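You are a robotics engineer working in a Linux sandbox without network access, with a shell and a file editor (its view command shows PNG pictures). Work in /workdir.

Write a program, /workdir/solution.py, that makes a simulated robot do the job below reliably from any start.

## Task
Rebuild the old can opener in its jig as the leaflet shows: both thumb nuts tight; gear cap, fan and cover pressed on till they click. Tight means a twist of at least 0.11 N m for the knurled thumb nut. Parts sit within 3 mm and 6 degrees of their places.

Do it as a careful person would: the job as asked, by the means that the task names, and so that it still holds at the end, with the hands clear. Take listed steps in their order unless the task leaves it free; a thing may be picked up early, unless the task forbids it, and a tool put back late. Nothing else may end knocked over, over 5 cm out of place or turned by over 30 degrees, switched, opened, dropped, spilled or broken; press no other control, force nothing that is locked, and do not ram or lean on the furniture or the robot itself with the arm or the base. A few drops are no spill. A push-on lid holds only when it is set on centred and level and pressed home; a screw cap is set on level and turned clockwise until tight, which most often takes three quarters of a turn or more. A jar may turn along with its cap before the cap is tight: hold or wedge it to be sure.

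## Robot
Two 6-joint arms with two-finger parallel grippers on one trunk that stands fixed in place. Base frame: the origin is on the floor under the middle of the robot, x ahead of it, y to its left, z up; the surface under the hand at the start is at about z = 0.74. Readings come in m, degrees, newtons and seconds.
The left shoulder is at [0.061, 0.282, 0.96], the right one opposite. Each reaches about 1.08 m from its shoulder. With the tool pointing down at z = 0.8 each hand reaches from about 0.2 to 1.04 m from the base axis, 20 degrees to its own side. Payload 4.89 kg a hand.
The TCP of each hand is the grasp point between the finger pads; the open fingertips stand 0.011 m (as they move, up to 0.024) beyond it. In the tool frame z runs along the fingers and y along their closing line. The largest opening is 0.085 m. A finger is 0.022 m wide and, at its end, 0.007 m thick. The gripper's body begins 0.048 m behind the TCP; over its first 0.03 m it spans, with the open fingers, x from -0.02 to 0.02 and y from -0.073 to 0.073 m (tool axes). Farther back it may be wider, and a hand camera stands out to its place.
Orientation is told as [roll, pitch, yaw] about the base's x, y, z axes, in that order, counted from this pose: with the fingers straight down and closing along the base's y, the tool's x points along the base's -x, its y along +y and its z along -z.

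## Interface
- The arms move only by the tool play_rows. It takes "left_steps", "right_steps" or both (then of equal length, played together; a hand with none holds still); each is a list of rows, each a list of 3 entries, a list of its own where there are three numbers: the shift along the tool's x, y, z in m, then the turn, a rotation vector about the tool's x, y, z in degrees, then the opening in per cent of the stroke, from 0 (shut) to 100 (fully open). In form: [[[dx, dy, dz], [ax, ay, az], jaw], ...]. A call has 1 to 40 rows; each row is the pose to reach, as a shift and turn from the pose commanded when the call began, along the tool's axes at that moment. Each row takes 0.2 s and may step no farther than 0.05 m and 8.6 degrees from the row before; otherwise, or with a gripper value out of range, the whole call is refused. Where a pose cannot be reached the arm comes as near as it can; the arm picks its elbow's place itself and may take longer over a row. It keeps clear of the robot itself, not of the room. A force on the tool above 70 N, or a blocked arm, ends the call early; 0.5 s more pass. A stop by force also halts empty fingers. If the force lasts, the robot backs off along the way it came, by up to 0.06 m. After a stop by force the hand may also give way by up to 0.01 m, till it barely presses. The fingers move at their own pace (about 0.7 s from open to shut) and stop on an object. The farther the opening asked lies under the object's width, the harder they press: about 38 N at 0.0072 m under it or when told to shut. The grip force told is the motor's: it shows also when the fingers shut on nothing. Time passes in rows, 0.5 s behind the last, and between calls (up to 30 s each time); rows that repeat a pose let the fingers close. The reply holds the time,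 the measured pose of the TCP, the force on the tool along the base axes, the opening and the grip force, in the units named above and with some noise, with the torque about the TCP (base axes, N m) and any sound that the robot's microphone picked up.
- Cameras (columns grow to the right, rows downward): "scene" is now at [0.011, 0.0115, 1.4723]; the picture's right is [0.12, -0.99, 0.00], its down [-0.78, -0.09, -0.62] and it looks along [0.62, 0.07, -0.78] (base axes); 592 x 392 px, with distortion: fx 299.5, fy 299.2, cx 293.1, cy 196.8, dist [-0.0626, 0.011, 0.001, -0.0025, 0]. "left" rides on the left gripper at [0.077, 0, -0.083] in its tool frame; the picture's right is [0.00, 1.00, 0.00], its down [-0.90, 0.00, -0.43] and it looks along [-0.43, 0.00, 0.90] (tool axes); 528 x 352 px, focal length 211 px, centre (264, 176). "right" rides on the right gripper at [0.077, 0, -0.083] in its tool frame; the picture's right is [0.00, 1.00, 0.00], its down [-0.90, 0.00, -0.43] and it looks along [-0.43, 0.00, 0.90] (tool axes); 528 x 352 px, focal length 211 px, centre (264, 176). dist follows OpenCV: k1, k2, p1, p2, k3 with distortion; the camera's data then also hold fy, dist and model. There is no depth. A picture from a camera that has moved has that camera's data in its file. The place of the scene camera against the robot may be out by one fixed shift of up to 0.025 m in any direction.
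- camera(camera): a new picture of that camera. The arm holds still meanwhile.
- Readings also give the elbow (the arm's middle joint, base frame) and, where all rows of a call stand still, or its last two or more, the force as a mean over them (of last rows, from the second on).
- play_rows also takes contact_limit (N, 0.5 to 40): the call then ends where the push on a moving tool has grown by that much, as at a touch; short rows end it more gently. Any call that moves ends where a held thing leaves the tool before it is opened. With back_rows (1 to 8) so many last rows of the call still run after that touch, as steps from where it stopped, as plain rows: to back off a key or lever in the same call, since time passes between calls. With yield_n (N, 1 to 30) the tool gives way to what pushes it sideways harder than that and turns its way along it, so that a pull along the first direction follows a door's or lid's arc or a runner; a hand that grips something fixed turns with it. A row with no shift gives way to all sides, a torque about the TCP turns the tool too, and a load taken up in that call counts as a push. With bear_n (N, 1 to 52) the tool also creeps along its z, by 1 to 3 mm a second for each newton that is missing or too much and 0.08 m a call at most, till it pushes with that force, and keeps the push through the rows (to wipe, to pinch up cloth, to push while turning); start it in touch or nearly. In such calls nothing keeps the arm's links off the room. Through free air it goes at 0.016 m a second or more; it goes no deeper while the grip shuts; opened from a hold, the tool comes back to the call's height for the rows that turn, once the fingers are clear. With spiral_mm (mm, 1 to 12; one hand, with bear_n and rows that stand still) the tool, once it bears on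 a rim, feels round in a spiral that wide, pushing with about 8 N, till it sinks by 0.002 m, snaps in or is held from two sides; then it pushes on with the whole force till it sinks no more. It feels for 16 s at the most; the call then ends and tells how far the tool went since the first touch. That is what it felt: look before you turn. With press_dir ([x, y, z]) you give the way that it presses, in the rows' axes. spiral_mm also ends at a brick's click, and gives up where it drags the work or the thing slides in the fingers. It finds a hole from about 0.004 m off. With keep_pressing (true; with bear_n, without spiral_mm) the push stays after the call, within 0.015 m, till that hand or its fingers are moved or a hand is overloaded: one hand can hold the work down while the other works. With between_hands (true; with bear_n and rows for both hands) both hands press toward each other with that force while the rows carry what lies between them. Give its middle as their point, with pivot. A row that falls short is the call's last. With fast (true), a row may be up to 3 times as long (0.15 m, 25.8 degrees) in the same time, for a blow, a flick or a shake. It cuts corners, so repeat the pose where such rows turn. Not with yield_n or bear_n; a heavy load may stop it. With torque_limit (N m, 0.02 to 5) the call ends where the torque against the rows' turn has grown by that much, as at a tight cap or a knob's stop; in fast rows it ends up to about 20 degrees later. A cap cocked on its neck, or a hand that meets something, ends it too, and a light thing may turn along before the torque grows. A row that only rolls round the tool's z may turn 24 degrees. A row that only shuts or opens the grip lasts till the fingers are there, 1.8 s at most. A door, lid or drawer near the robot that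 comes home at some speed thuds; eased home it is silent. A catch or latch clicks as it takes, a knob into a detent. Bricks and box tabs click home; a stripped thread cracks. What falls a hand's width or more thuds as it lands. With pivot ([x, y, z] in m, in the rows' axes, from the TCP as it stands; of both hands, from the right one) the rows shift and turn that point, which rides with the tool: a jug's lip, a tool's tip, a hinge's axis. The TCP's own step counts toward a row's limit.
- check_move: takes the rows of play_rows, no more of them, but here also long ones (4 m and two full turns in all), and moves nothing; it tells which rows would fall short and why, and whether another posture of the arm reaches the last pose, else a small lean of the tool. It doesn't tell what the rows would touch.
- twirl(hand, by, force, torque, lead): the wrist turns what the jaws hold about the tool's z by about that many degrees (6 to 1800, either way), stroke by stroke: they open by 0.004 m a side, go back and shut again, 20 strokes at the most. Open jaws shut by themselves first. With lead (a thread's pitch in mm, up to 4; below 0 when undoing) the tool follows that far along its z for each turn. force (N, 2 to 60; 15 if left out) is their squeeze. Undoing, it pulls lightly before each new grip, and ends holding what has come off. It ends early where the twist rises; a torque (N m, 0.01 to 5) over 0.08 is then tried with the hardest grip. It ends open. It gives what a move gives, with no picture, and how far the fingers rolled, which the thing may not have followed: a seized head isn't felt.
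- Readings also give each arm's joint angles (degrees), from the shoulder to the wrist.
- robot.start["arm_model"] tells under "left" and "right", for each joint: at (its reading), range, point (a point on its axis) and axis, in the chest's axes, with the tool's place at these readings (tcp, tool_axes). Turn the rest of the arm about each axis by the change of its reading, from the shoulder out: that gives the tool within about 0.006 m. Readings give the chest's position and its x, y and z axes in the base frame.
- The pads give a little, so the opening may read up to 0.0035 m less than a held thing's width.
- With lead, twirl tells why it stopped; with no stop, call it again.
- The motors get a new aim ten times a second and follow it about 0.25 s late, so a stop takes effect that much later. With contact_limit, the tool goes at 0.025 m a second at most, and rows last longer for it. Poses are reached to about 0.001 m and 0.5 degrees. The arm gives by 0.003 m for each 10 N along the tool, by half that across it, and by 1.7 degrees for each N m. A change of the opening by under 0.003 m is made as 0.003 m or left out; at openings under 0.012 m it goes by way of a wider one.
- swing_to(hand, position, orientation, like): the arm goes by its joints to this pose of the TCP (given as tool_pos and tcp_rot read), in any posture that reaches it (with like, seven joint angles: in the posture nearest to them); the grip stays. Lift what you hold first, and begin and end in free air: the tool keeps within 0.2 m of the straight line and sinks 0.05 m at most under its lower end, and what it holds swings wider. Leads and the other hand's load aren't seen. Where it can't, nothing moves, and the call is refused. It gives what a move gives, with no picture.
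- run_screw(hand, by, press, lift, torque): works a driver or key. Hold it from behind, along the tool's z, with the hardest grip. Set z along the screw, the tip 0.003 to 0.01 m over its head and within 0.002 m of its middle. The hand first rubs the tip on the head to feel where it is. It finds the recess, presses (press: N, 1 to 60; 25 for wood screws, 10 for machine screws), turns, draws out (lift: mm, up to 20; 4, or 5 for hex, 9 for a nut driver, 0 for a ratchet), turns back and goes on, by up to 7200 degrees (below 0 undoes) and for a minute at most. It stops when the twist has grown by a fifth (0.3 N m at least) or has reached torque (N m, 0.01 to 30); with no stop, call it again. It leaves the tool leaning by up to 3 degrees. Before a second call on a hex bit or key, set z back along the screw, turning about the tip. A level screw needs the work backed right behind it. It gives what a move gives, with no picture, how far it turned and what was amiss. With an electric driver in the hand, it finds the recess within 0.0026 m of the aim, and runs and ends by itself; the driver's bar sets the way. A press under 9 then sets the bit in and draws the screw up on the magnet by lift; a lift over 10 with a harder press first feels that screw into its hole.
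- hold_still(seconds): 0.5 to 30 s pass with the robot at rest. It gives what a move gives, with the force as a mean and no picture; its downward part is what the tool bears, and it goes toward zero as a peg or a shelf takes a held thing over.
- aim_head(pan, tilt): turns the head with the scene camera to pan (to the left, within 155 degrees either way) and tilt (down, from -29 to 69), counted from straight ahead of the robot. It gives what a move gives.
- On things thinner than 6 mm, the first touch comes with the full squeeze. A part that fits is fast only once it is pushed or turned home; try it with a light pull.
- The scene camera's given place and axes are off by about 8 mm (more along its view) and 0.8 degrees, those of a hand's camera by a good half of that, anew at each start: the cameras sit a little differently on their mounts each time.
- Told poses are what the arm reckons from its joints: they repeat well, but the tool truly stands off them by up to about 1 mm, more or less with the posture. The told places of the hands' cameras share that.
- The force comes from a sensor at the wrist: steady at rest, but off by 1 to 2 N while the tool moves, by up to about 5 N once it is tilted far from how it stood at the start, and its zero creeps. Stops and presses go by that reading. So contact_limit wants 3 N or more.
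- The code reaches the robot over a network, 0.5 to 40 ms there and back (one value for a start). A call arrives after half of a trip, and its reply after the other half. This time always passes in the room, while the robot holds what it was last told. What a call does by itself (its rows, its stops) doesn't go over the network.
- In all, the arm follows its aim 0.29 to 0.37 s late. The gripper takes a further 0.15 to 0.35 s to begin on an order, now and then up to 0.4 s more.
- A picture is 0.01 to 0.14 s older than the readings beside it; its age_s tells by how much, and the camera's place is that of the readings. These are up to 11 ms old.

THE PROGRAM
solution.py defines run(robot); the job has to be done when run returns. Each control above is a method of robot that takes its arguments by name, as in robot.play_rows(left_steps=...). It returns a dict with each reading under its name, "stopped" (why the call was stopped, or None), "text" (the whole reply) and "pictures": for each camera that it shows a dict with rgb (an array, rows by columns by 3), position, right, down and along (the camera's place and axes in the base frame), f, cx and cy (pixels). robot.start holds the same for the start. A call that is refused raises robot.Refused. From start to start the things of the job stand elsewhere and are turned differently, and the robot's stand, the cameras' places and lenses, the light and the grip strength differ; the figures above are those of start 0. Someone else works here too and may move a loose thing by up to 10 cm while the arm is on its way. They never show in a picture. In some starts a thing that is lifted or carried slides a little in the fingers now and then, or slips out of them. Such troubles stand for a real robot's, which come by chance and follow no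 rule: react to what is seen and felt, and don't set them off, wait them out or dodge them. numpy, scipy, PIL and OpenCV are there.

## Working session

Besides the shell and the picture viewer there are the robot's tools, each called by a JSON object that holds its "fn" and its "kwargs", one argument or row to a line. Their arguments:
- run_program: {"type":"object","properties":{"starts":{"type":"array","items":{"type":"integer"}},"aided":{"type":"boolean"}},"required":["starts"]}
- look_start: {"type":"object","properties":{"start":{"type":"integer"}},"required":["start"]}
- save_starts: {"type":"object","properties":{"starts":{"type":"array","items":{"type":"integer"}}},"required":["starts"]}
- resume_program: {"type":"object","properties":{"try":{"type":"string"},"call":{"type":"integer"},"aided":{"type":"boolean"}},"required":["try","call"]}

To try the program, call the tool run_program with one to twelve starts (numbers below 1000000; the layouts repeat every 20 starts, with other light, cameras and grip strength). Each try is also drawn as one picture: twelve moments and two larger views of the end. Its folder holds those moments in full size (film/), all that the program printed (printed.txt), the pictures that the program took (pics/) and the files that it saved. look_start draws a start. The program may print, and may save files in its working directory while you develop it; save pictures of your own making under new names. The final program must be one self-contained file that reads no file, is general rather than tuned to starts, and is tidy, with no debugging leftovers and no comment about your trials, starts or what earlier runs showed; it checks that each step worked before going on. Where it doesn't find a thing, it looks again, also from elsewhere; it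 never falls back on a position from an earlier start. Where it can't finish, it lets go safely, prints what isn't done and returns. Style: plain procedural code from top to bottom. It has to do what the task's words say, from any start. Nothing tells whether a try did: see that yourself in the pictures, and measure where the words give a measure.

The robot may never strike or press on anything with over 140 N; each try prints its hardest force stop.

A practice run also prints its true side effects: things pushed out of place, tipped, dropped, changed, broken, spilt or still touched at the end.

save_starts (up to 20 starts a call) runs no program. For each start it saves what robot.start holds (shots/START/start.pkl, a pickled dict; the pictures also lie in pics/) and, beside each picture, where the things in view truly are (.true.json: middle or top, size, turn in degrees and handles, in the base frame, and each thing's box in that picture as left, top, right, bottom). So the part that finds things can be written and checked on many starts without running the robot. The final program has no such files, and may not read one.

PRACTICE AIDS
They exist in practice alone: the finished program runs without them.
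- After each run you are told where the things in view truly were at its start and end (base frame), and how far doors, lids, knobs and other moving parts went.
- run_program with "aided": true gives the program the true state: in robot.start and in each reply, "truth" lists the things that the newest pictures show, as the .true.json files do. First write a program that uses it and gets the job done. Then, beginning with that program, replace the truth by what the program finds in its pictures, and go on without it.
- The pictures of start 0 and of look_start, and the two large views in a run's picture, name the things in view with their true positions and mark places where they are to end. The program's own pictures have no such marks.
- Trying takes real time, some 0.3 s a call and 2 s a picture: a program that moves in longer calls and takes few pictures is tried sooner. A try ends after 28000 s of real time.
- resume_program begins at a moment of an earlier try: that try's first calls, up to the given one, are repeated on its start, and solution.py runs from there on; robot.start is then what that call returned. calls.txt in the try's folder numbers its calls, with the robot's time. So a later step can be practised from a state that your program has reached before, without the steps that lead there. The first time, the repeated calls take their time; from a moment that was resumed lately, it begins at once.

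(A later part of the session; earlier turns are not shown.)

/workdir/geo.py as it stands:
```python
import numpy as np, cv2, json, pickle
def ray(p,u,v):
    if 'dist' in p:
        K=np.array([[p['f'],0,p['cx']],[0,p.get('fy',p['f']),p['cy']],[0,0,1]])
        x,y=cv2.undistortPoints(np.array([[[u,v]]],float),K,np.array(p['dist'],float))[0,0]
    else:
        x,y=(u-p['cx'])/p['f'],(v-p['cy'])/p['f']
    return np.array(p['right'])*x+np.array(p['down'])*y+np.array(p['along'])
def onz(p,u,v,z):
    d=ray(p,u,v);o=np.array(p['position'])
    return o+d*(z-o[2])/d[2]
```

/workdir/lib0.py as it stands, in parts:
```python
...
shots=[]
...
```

View /workdir/v/leaf.png

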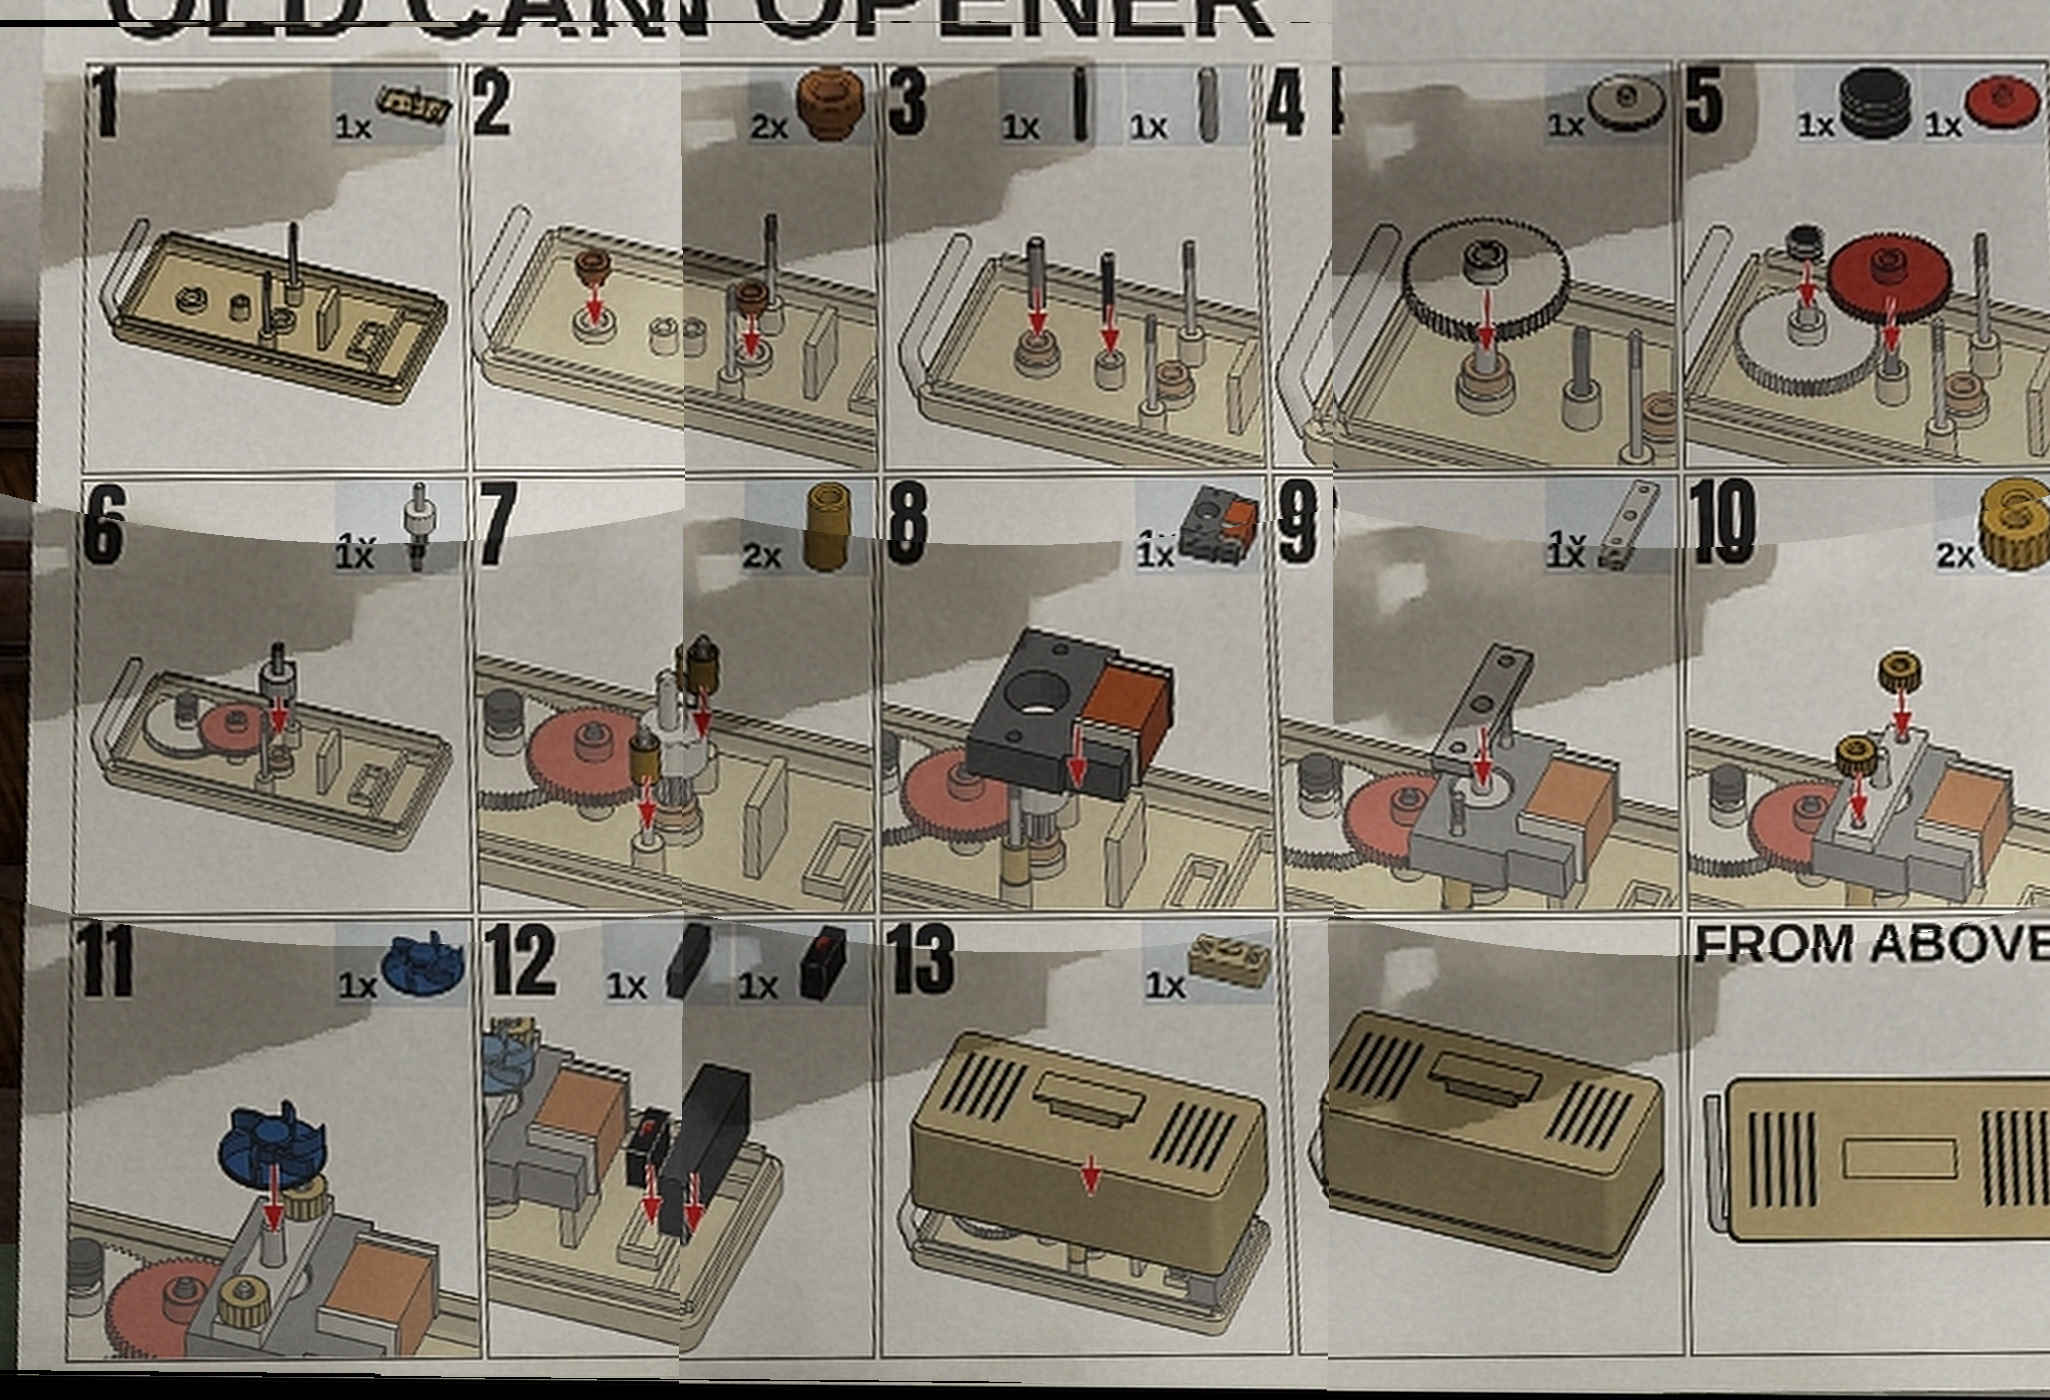

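View /workdir/runs/004_start0/film.png

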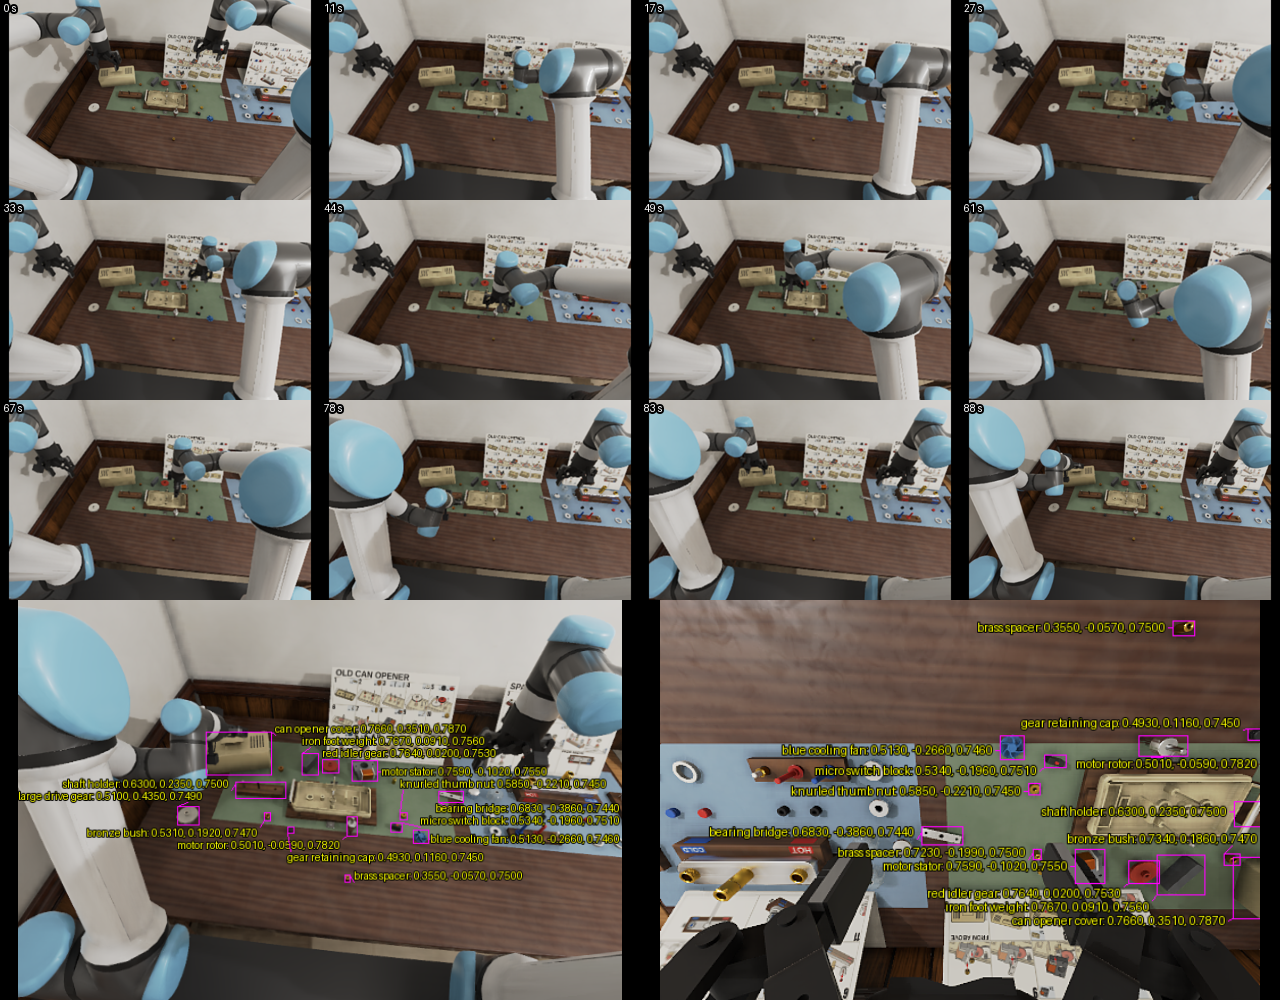

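```bash
cd /workdir; cat >> geo.py <<'E'
def proj(p,P):
    d=np.asarray(P,float)-np.asarray(p['position']); z=d@np.asarray(p['along']); x=(d@np.asarray(p['right']))/z; y=(d@np.asarray(p['down']))/z
    if 'dist' in p:
        k1,k2,p1,p2,k3=p['dist']; r2=x*x+y*y; g=1+k1*r2+k2*r2*r2+k3*r2**3
        x,y=x*g+2*p1*x*y+p2*(r2+2*x*x),y*g+p1*(r2+2*y*y)+2*p2*x*y
    return np.stack([x*p['f']+p['cx'],y*p.get('fy',p['f'])+p['cy']],-1)
def crop(p,P,half,size=400,flip=True):
    u,v=proj(p,P); s=size/(2*half)
    sg=-1 if flip else 1
    M=np.array([[sg/s,0,u-sg*half],[0,sg/s,v-sg*half]])
    return cv2.warpAffine(p['rgb'],M,(size,size),flags=cv2.INTER_CUBIC|cv2.WARP_INVERSE_MAP)
def grid(ims,n,fn):
    ims=list(ims)
    while len(ims)%n: ims.append(ims[0]*0)
    cv2.imwrite(fn,np.vstack([np.hstack(ims[i:i+n]) for i in range(0,len(ims),n)])[:,:,::-1])
E
python3 - <<'E'
from geo import *
S=pickle.load(open('runs/004_start0/shots.pkl','rb'))
P={'bridge':(0.683,-0.386,0.744,70),'nut':(0.585,-0.221,0.745,25),'switch':(0.534,-0.196,0.751,35),'fan':(0.513,-0.266,0.746,45),'spacer':(0.723,-0.199,0.75,25),'stator':(0.759,-0.102,0.755,85),'rotor':(0.501,-0.059,0.782,80),'cap':(0.493,0.116,0.745,30),'gear':(0.51,0.435,0.749,55),'bush':(0.531,0.192,0.747,25),'pins':(0.63,0.26,0.765,65)}
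ims=[crop(p,P[p['tag']][:3],P[p['tag']][3],360) for i,p in enumerate(S) if p['tag'] in P and i not in(10,18)]
grid(ims,5,'v/parts.png')
E
```

```text
(no output)
```

View /workdir/v/parts.png

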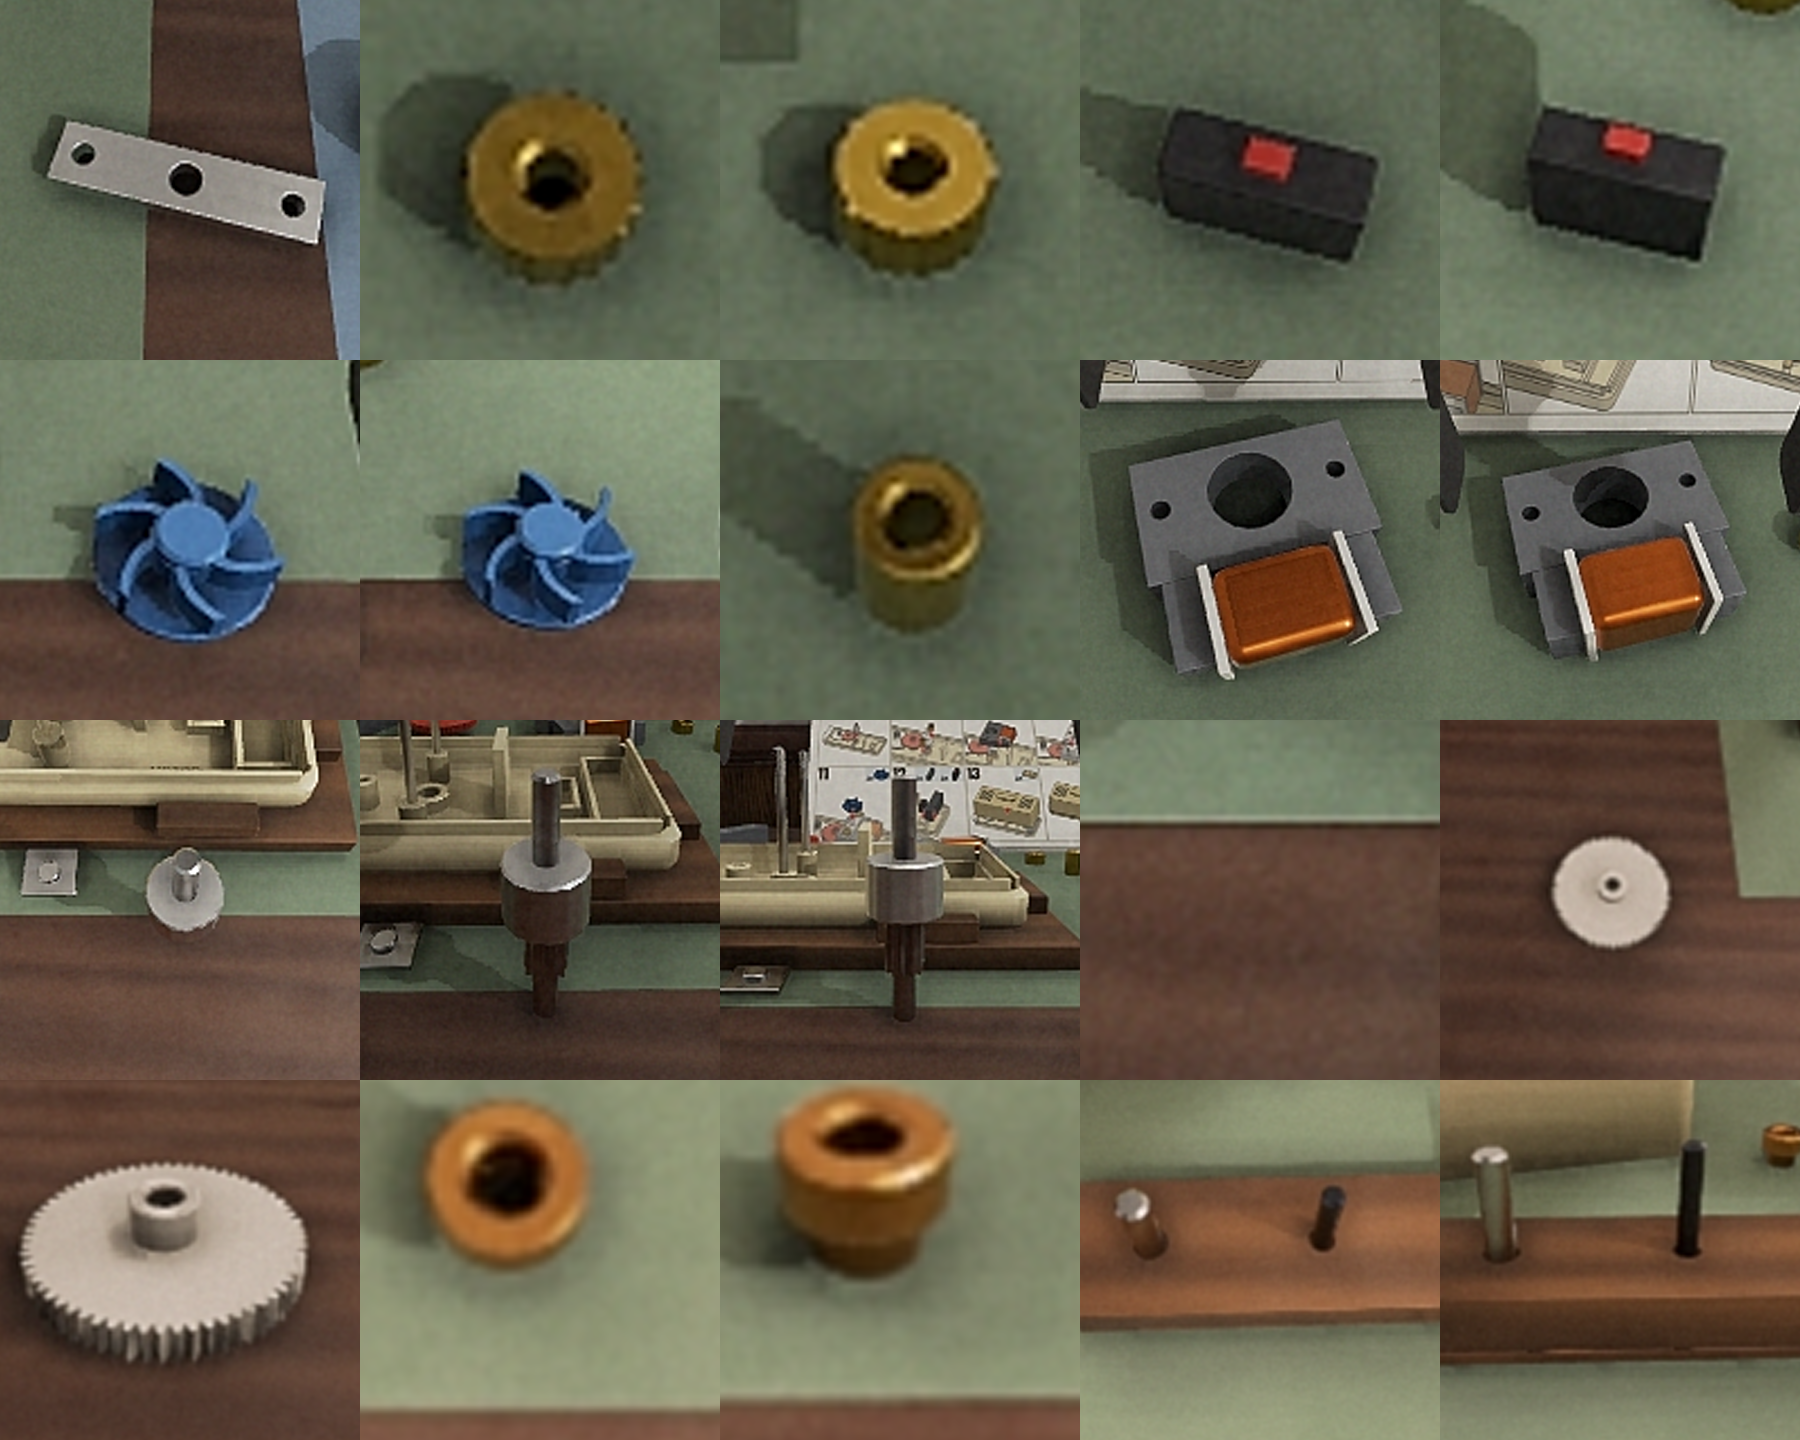

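```bash
cd /workdir; python3 - <<'E'
from geo import *
S=pickle.load(open('runs/004_start0/shots.pkl','rb'))
f=lambda i:cv2.resize(S[i]['rgb'][::-1,::-1],None,fx=1.75,fy=1.75,interpolation=cv2.INTER_CUBIC)
grid([f(i) for i in (24,29,34,35,45,47)],2,'v/b.png')
E
```

```text
(no output)
```

View /workdir/v/b.png

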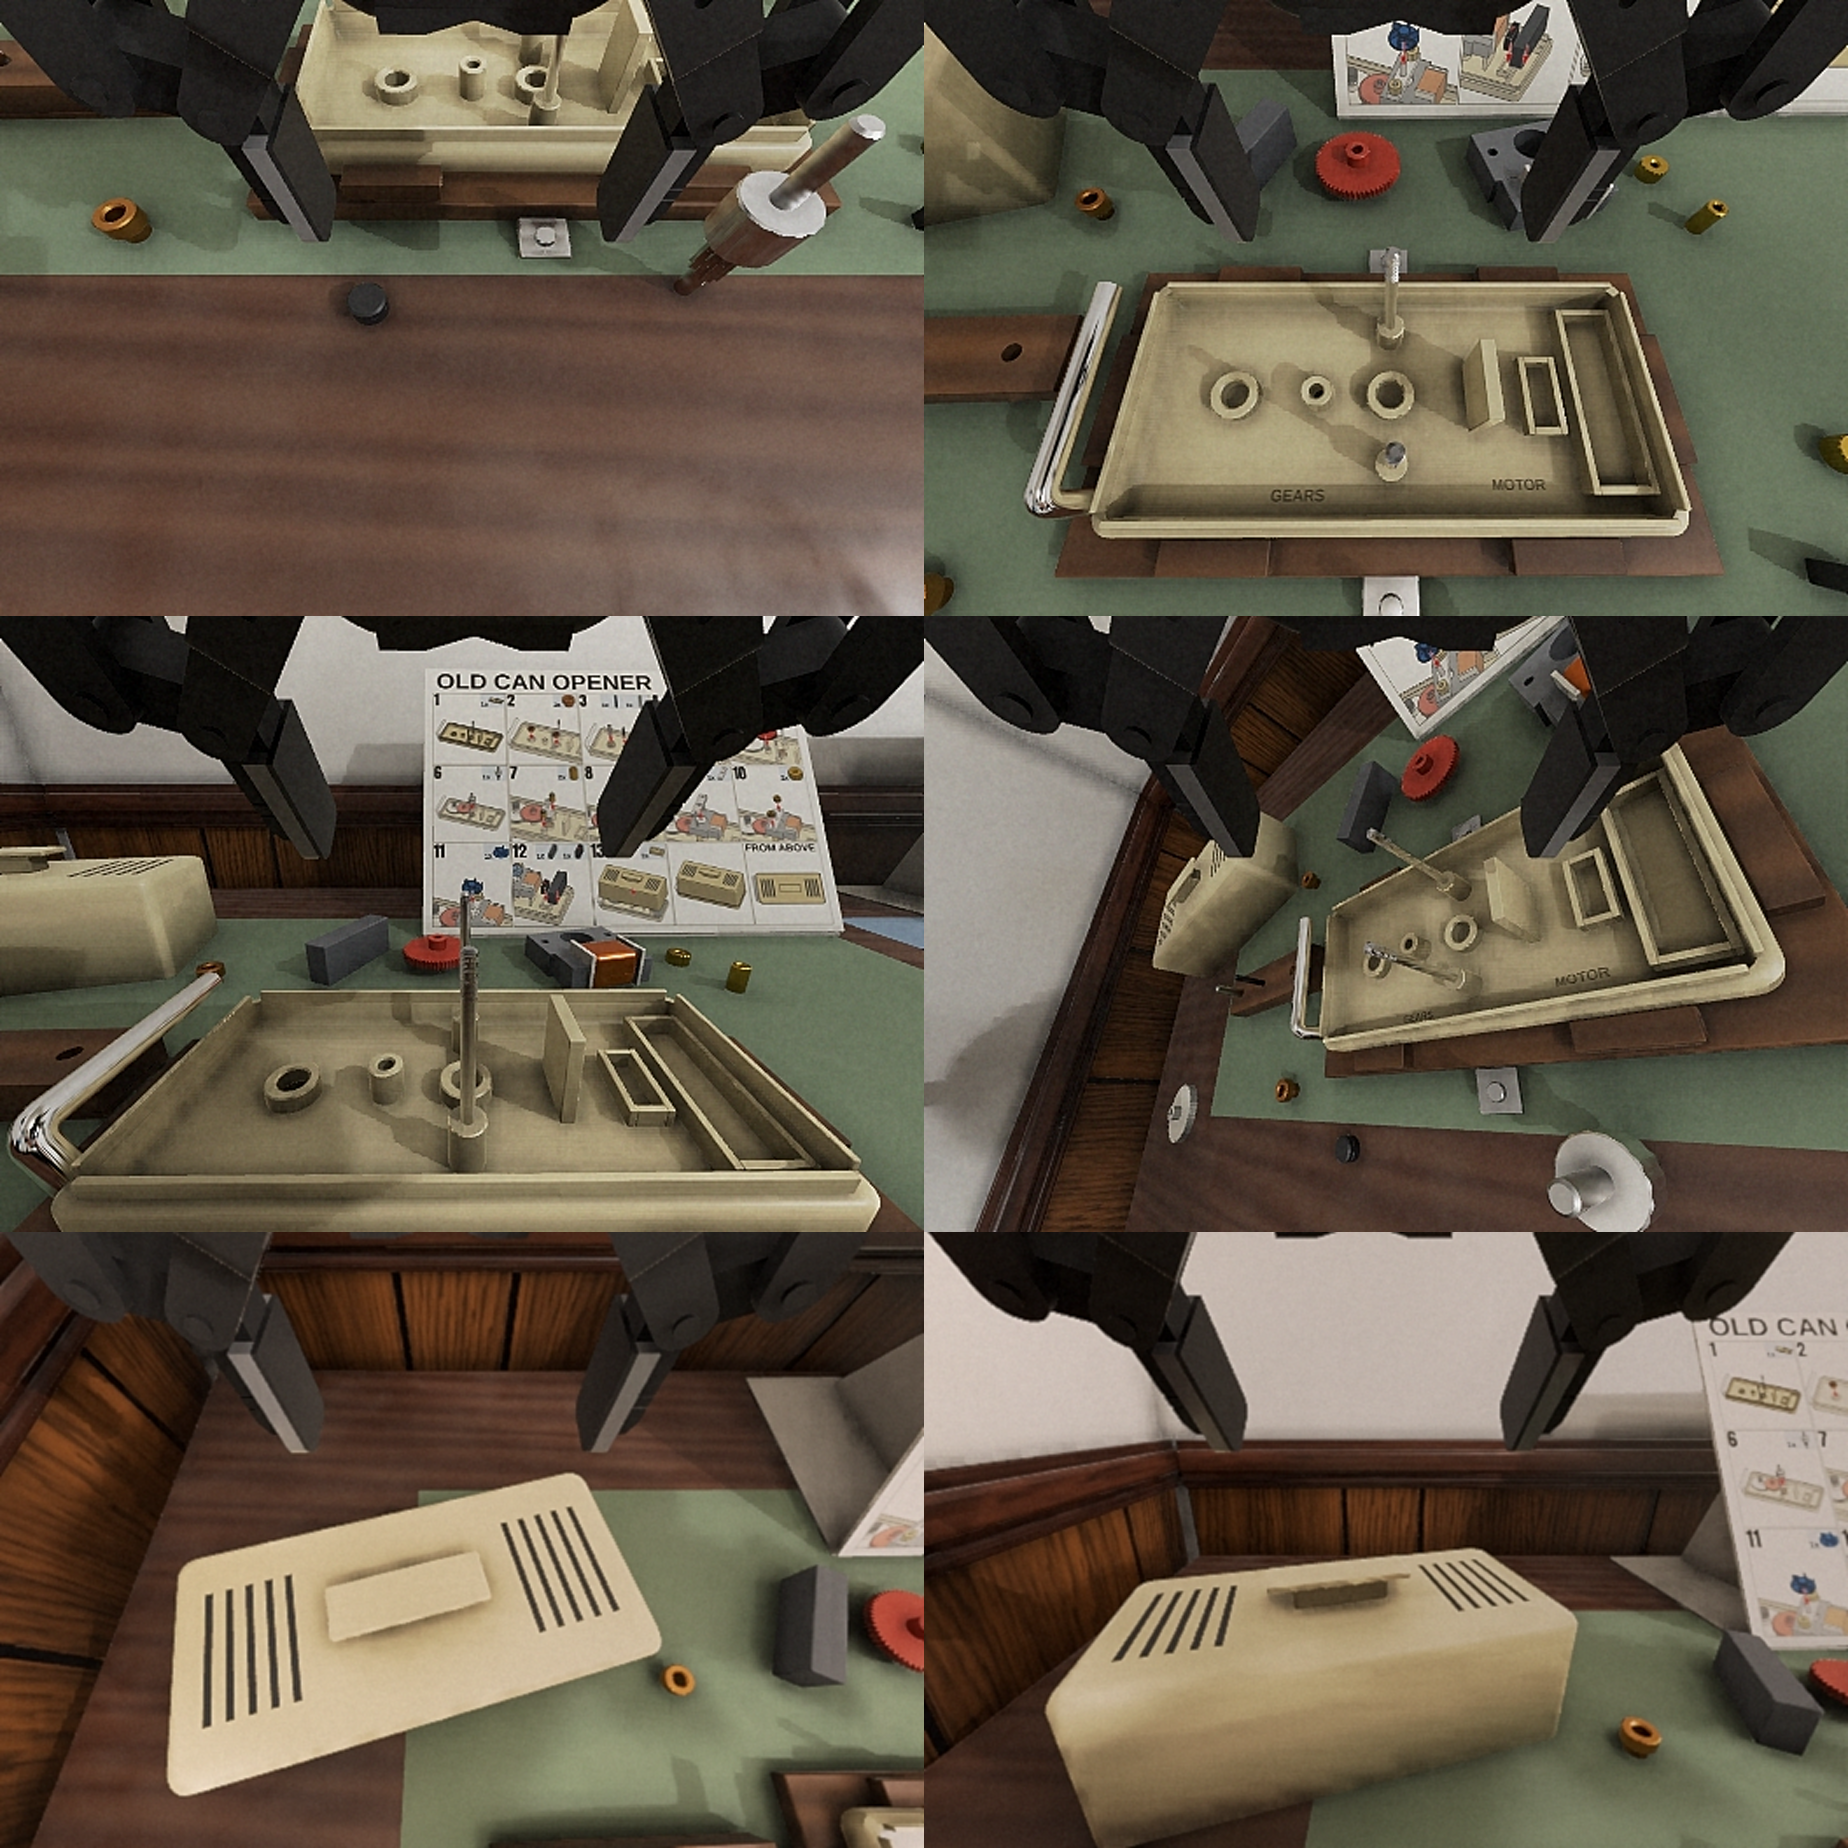

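```bash
cd /workdir
cat > ba0.py <<'E'
from geo import *
from scipy.spatial.transform import Rotation as Rot
from scipy.optimize import least_squares
S=pickle.load(open('runs/004_start0/shots.pkl','rb'))
S=[p for p in S if p['cam']=='right']
sift=cv2.SIFT_create(contrastThreshold=0.02)
F=[]
for p in S:
    g=cv2.cvtColor(p['rgb'],cv2.COLOR_RGB2GRAY); g=cv2.resize(g,None,fx=2,fy=2,interpolation=cv2.INTER_CUBIC)
    m=np.zeros(g.shape,np.uint8); m[:2*208]=1; m[:2*325,2*190:2*330]=1
    k,d=sift.detectAndCompute(g,m)
    F.append((np.array([x.pt for x in k])/2-0.25-0.125,d))
Rs=np.array([np.stack([p['right'],p['down'],p['along']],1) for p in S]); Ps=np.array([p['position'] for p in S])
M=[]
bf=cv2.BFMatcher()
def epi(x,i,j,a,b):
    dR=Rot.from_rotvec(x[:3]).as_matrix(); f=211.1*(1+x[6])
    ra=np.c_[(a-[263.5,175.5])/f,np.ones(len(a))]; rb=np.c_[(b-[263.5,175.5])/f,np.ones(len(b))]
    ra=np.einsum('nij,nj->ni',Rs[i]@dR,ra); rb=np.einsum('nij,nj->ni',Rs[j]@dR,rb)
    t=Ps[j]+Rs[j]@x[3:6]-Ps[i]-Rs[i]@x[3:6]
    na=np.cross(t,ra); nb=np.cross(t,rb)
    return np.sum(na*rb,1)/np.sqrt((na**2).sum(1)+(nb**2).sum(1))*f
for i in range(len(S)):
    for j in range(i):
        if np.linalg.norm(Ps[i]-Ps[j])>0.25: continue
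        m=[a for a,b in bf.knnMatch(F[i][1],F[j][1],k=2) if a.distance<0.65*b.distance]
        if len(m)<8: continue
        a=F[i][0][[x.queryIdx for x in m]]; b=F[j][0][[x.trainIdx for x in m]]
        e=epi(np.zeros(7),np.full(len(a),i),np.full(len(a),j),a,b)
        ok=np.where(abs(e)<12)[0][:40]
        for k in ok: M.append((i,j,*a[k],*b[k]))
M=np.array(M); print(len(M))
I,J=M[:,0].astype(int),M[:,1].astype(int)
for free in (0,1):
    x=np.zeros(7)
    for fs in (3,1,0.3):
        r=least_squares(lambda x:np.r_[epi(x,I,J,M[:,2:4],M[:,4:6]),x[6]*(1 if free else 1e6)],x,loss='cauchy',f_scale=fs,x_scale=1e-3); x=r.x
    print(np.degrees(x[:3]).round(3),(x[3:6]*1000).round(2),x[6],np.median(abs(r.fun)))
    if not free: np.save('cal0.npy',x)
E
python3 ba0.py
```

```text
3611
[ 0.18  -0.483  0.054] [ 2.56  1.06 -0.22] -1.7846690520224173e-10 0.3630652762262997
[ 0.233 -0.472  0.056] [2.52 1.29 0.31] -0.0039038554114008573 0.359174605418019
```

```bash
cd /workdir; cat >> geo.py <<'E'
from scipy.spatial.transform import Rotation as Rot
def fixcam(p,x):
    q=dict(p); R=np.stack([p['right'],p['down'],p['along']],1)
    q['position']=p['position']+R@x[3:6]; R=R@Rot.from_rotvec(x[:3]).as_matrix()
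    q['right'],q['down'],q['along']=R.T; q['cx']=p['cx']-.5; q['cy']=p['cy']-.5
    return q
def tri(obs):
    A=np.zeros((3,3));b=np.zeros(3)
    for p,(u,v) in obs:
        d=ray(p,u,v);d/=np.linalg.norm(d);M=np.eye(3)-np.outer(d,d);A+=M;b+=M@p['position']
    X=np.linalg.solve(A,b)
    return X,max(np.linalg.norm(proj(p,X)-uv) for p,uv in obs)
E
python3 - <<'E'
from geo import *
S=pickle.load(open('runs/004_start0/shots.pkl','rb')); x=np.load('cal0.npy')
O={29:(924,0),34:(0,616),35:(924,616),45:(0,1232),47:(924,1232)}
def uv(i,a,b): return (527-((a-O[i][0]+.5)/1.75-.5),351-((b-O[i][1]+.5)/1.75-.5))
D={'A':{29:(1235,394),34:(292,1082)},'B':{29:(1317,390),34:(387,1064),35:(1411,943)},'C':{29:(1391,394),34:(465,1078),35:(1460,930)},
'far':{29:(1394,252),34:(467,895),35:(1372,831)},'near':{29:(1394,452),34:(470,952),35:(1369,947)},
'farcol':{29:(1390,330),35:(1455,882)},'nearcol':{29:(1392,460),34:(468,1123)},
'rib1':{29:(1483,339),34:(551,995)},'rib2':{29:(1494,339),34:(563,995)},'rib3':{29:(1505,424),34:(586,1039)},'ribfoot':{29:(1467,409),34:(560,1122)},
'sw1':{29:(1519,357),34:(597,1050)},'sw2':{29:(1554,357),34:(632,1049)},'sw3':{29:(1569,434),34:(677,1112)},'sw4':{29:(1529,434),34:(630,1113)},
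'w1':{29:(1556,311),34:(625,1017),35:(1603,818)},'w3':{29:(1661,495),35:(1743,948)},'w4':{29:(1594,495),35:(1650,963)},
'lipfl':{29:(1166,285),34:(260,991)},'lipfr':{29:(1608,286),34:(667,989)},'lipnl':{29:(1103,519),34:(75,1176)},'lipnr':{29:(1675,519),34:(858,1172),35:(1750,960)},
'bar':{29:(1110,283),34:(215,972),35:(1305,918)},
'cv1':{45:(325,1587),47:(1266,1590)},'cv2':{45:(481,1551),47:(1392,1574)},'cv3':{45:(492,1600),47:(1409,1577)},'sl1':{45:(206,1727),47:(1116,1660)},'sl2':{45:(298,1701),47:(1219,1646)},'sl3':{45:(289,1576),47:(1233,1586)},'sl4':{45:(617,1610),47:(1537,1597)},'sl5':{45:(571,1508),47:(1480,1557)},'sl6':{45:(504,1524),47:(1424,1564)}}
for k,d in D.items():
    X,e=tri([(fixcam(S[i],x if i<40 else x*0),uv(i,*ab)) for i,ab in d.items()]); print(k,(X*1000).round(1),round(e,2))
E
```

```text
A [610.2  72.6 762.7] 0.54
B [610.3  32.7 770.7] 1.01
C [6.101e+02 2.000e-01 7.643e+02] 0.84
far [ 6.406e+02 -3.000e-01  8.349e+02] 0.19
near [5.800e+02 4.000e-01 8.351e+02] 0.42
farcol [ 6.417e+02 -2.000e-01  7.650e+02] 0.52
nearcol [5.813e+02 1.000e-01 7.717e+02] 0.5
rib1 [625.5 -36.7 794.7] 0.61
rib2 [625.5 -41.6 794.6] 0.12
rib3 [592.  -40.3 797.3] 0.39
ribfoot [606.5 -39.5 743.8] 0.44
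sw1 [627.5 -61.4 764.3] 0.93
sw2 [627.3 -77.8 765. ] 1.25
sw3 [592.1 -78.4 764.3] 0.53
sw4 [592.2 -60.8 763.9] 0.51
w1 [647.  -82.8 766.2] 7.17
w3 [ 567.7 -109.8  767.1] 0.61
w4 [568.4 -83.1 766.4] 0.65
lipfl [659.9 108.7 777.3] 0.12
lipfr [ 658.9 -106.8  778. ] 0.94
lipnl [560.6 109.  776.4] 2.17
lipnr [ 560.5 -109.1  774.8] 2.42
bar [652.9 124.4 791.3] 1.02
cv1 [781.1 399.6 822.3] 0.94
cv2 [799.8 322.6 824.6] 3.39
cv3 [770.4 316.3 836.2] 0.64
sl1 [717.4 443.2 821.1] 3.13
sl2 [728.1 404.3 821. ] 1.72
sl3 [787.1 420.4 821.5] 2.26
sl4 [768.  249.9 824.5] 5.06
sl5 [825.3 266.6 825.4] 2.95
sl6 [816.  305.2 824.3] 1.5
```

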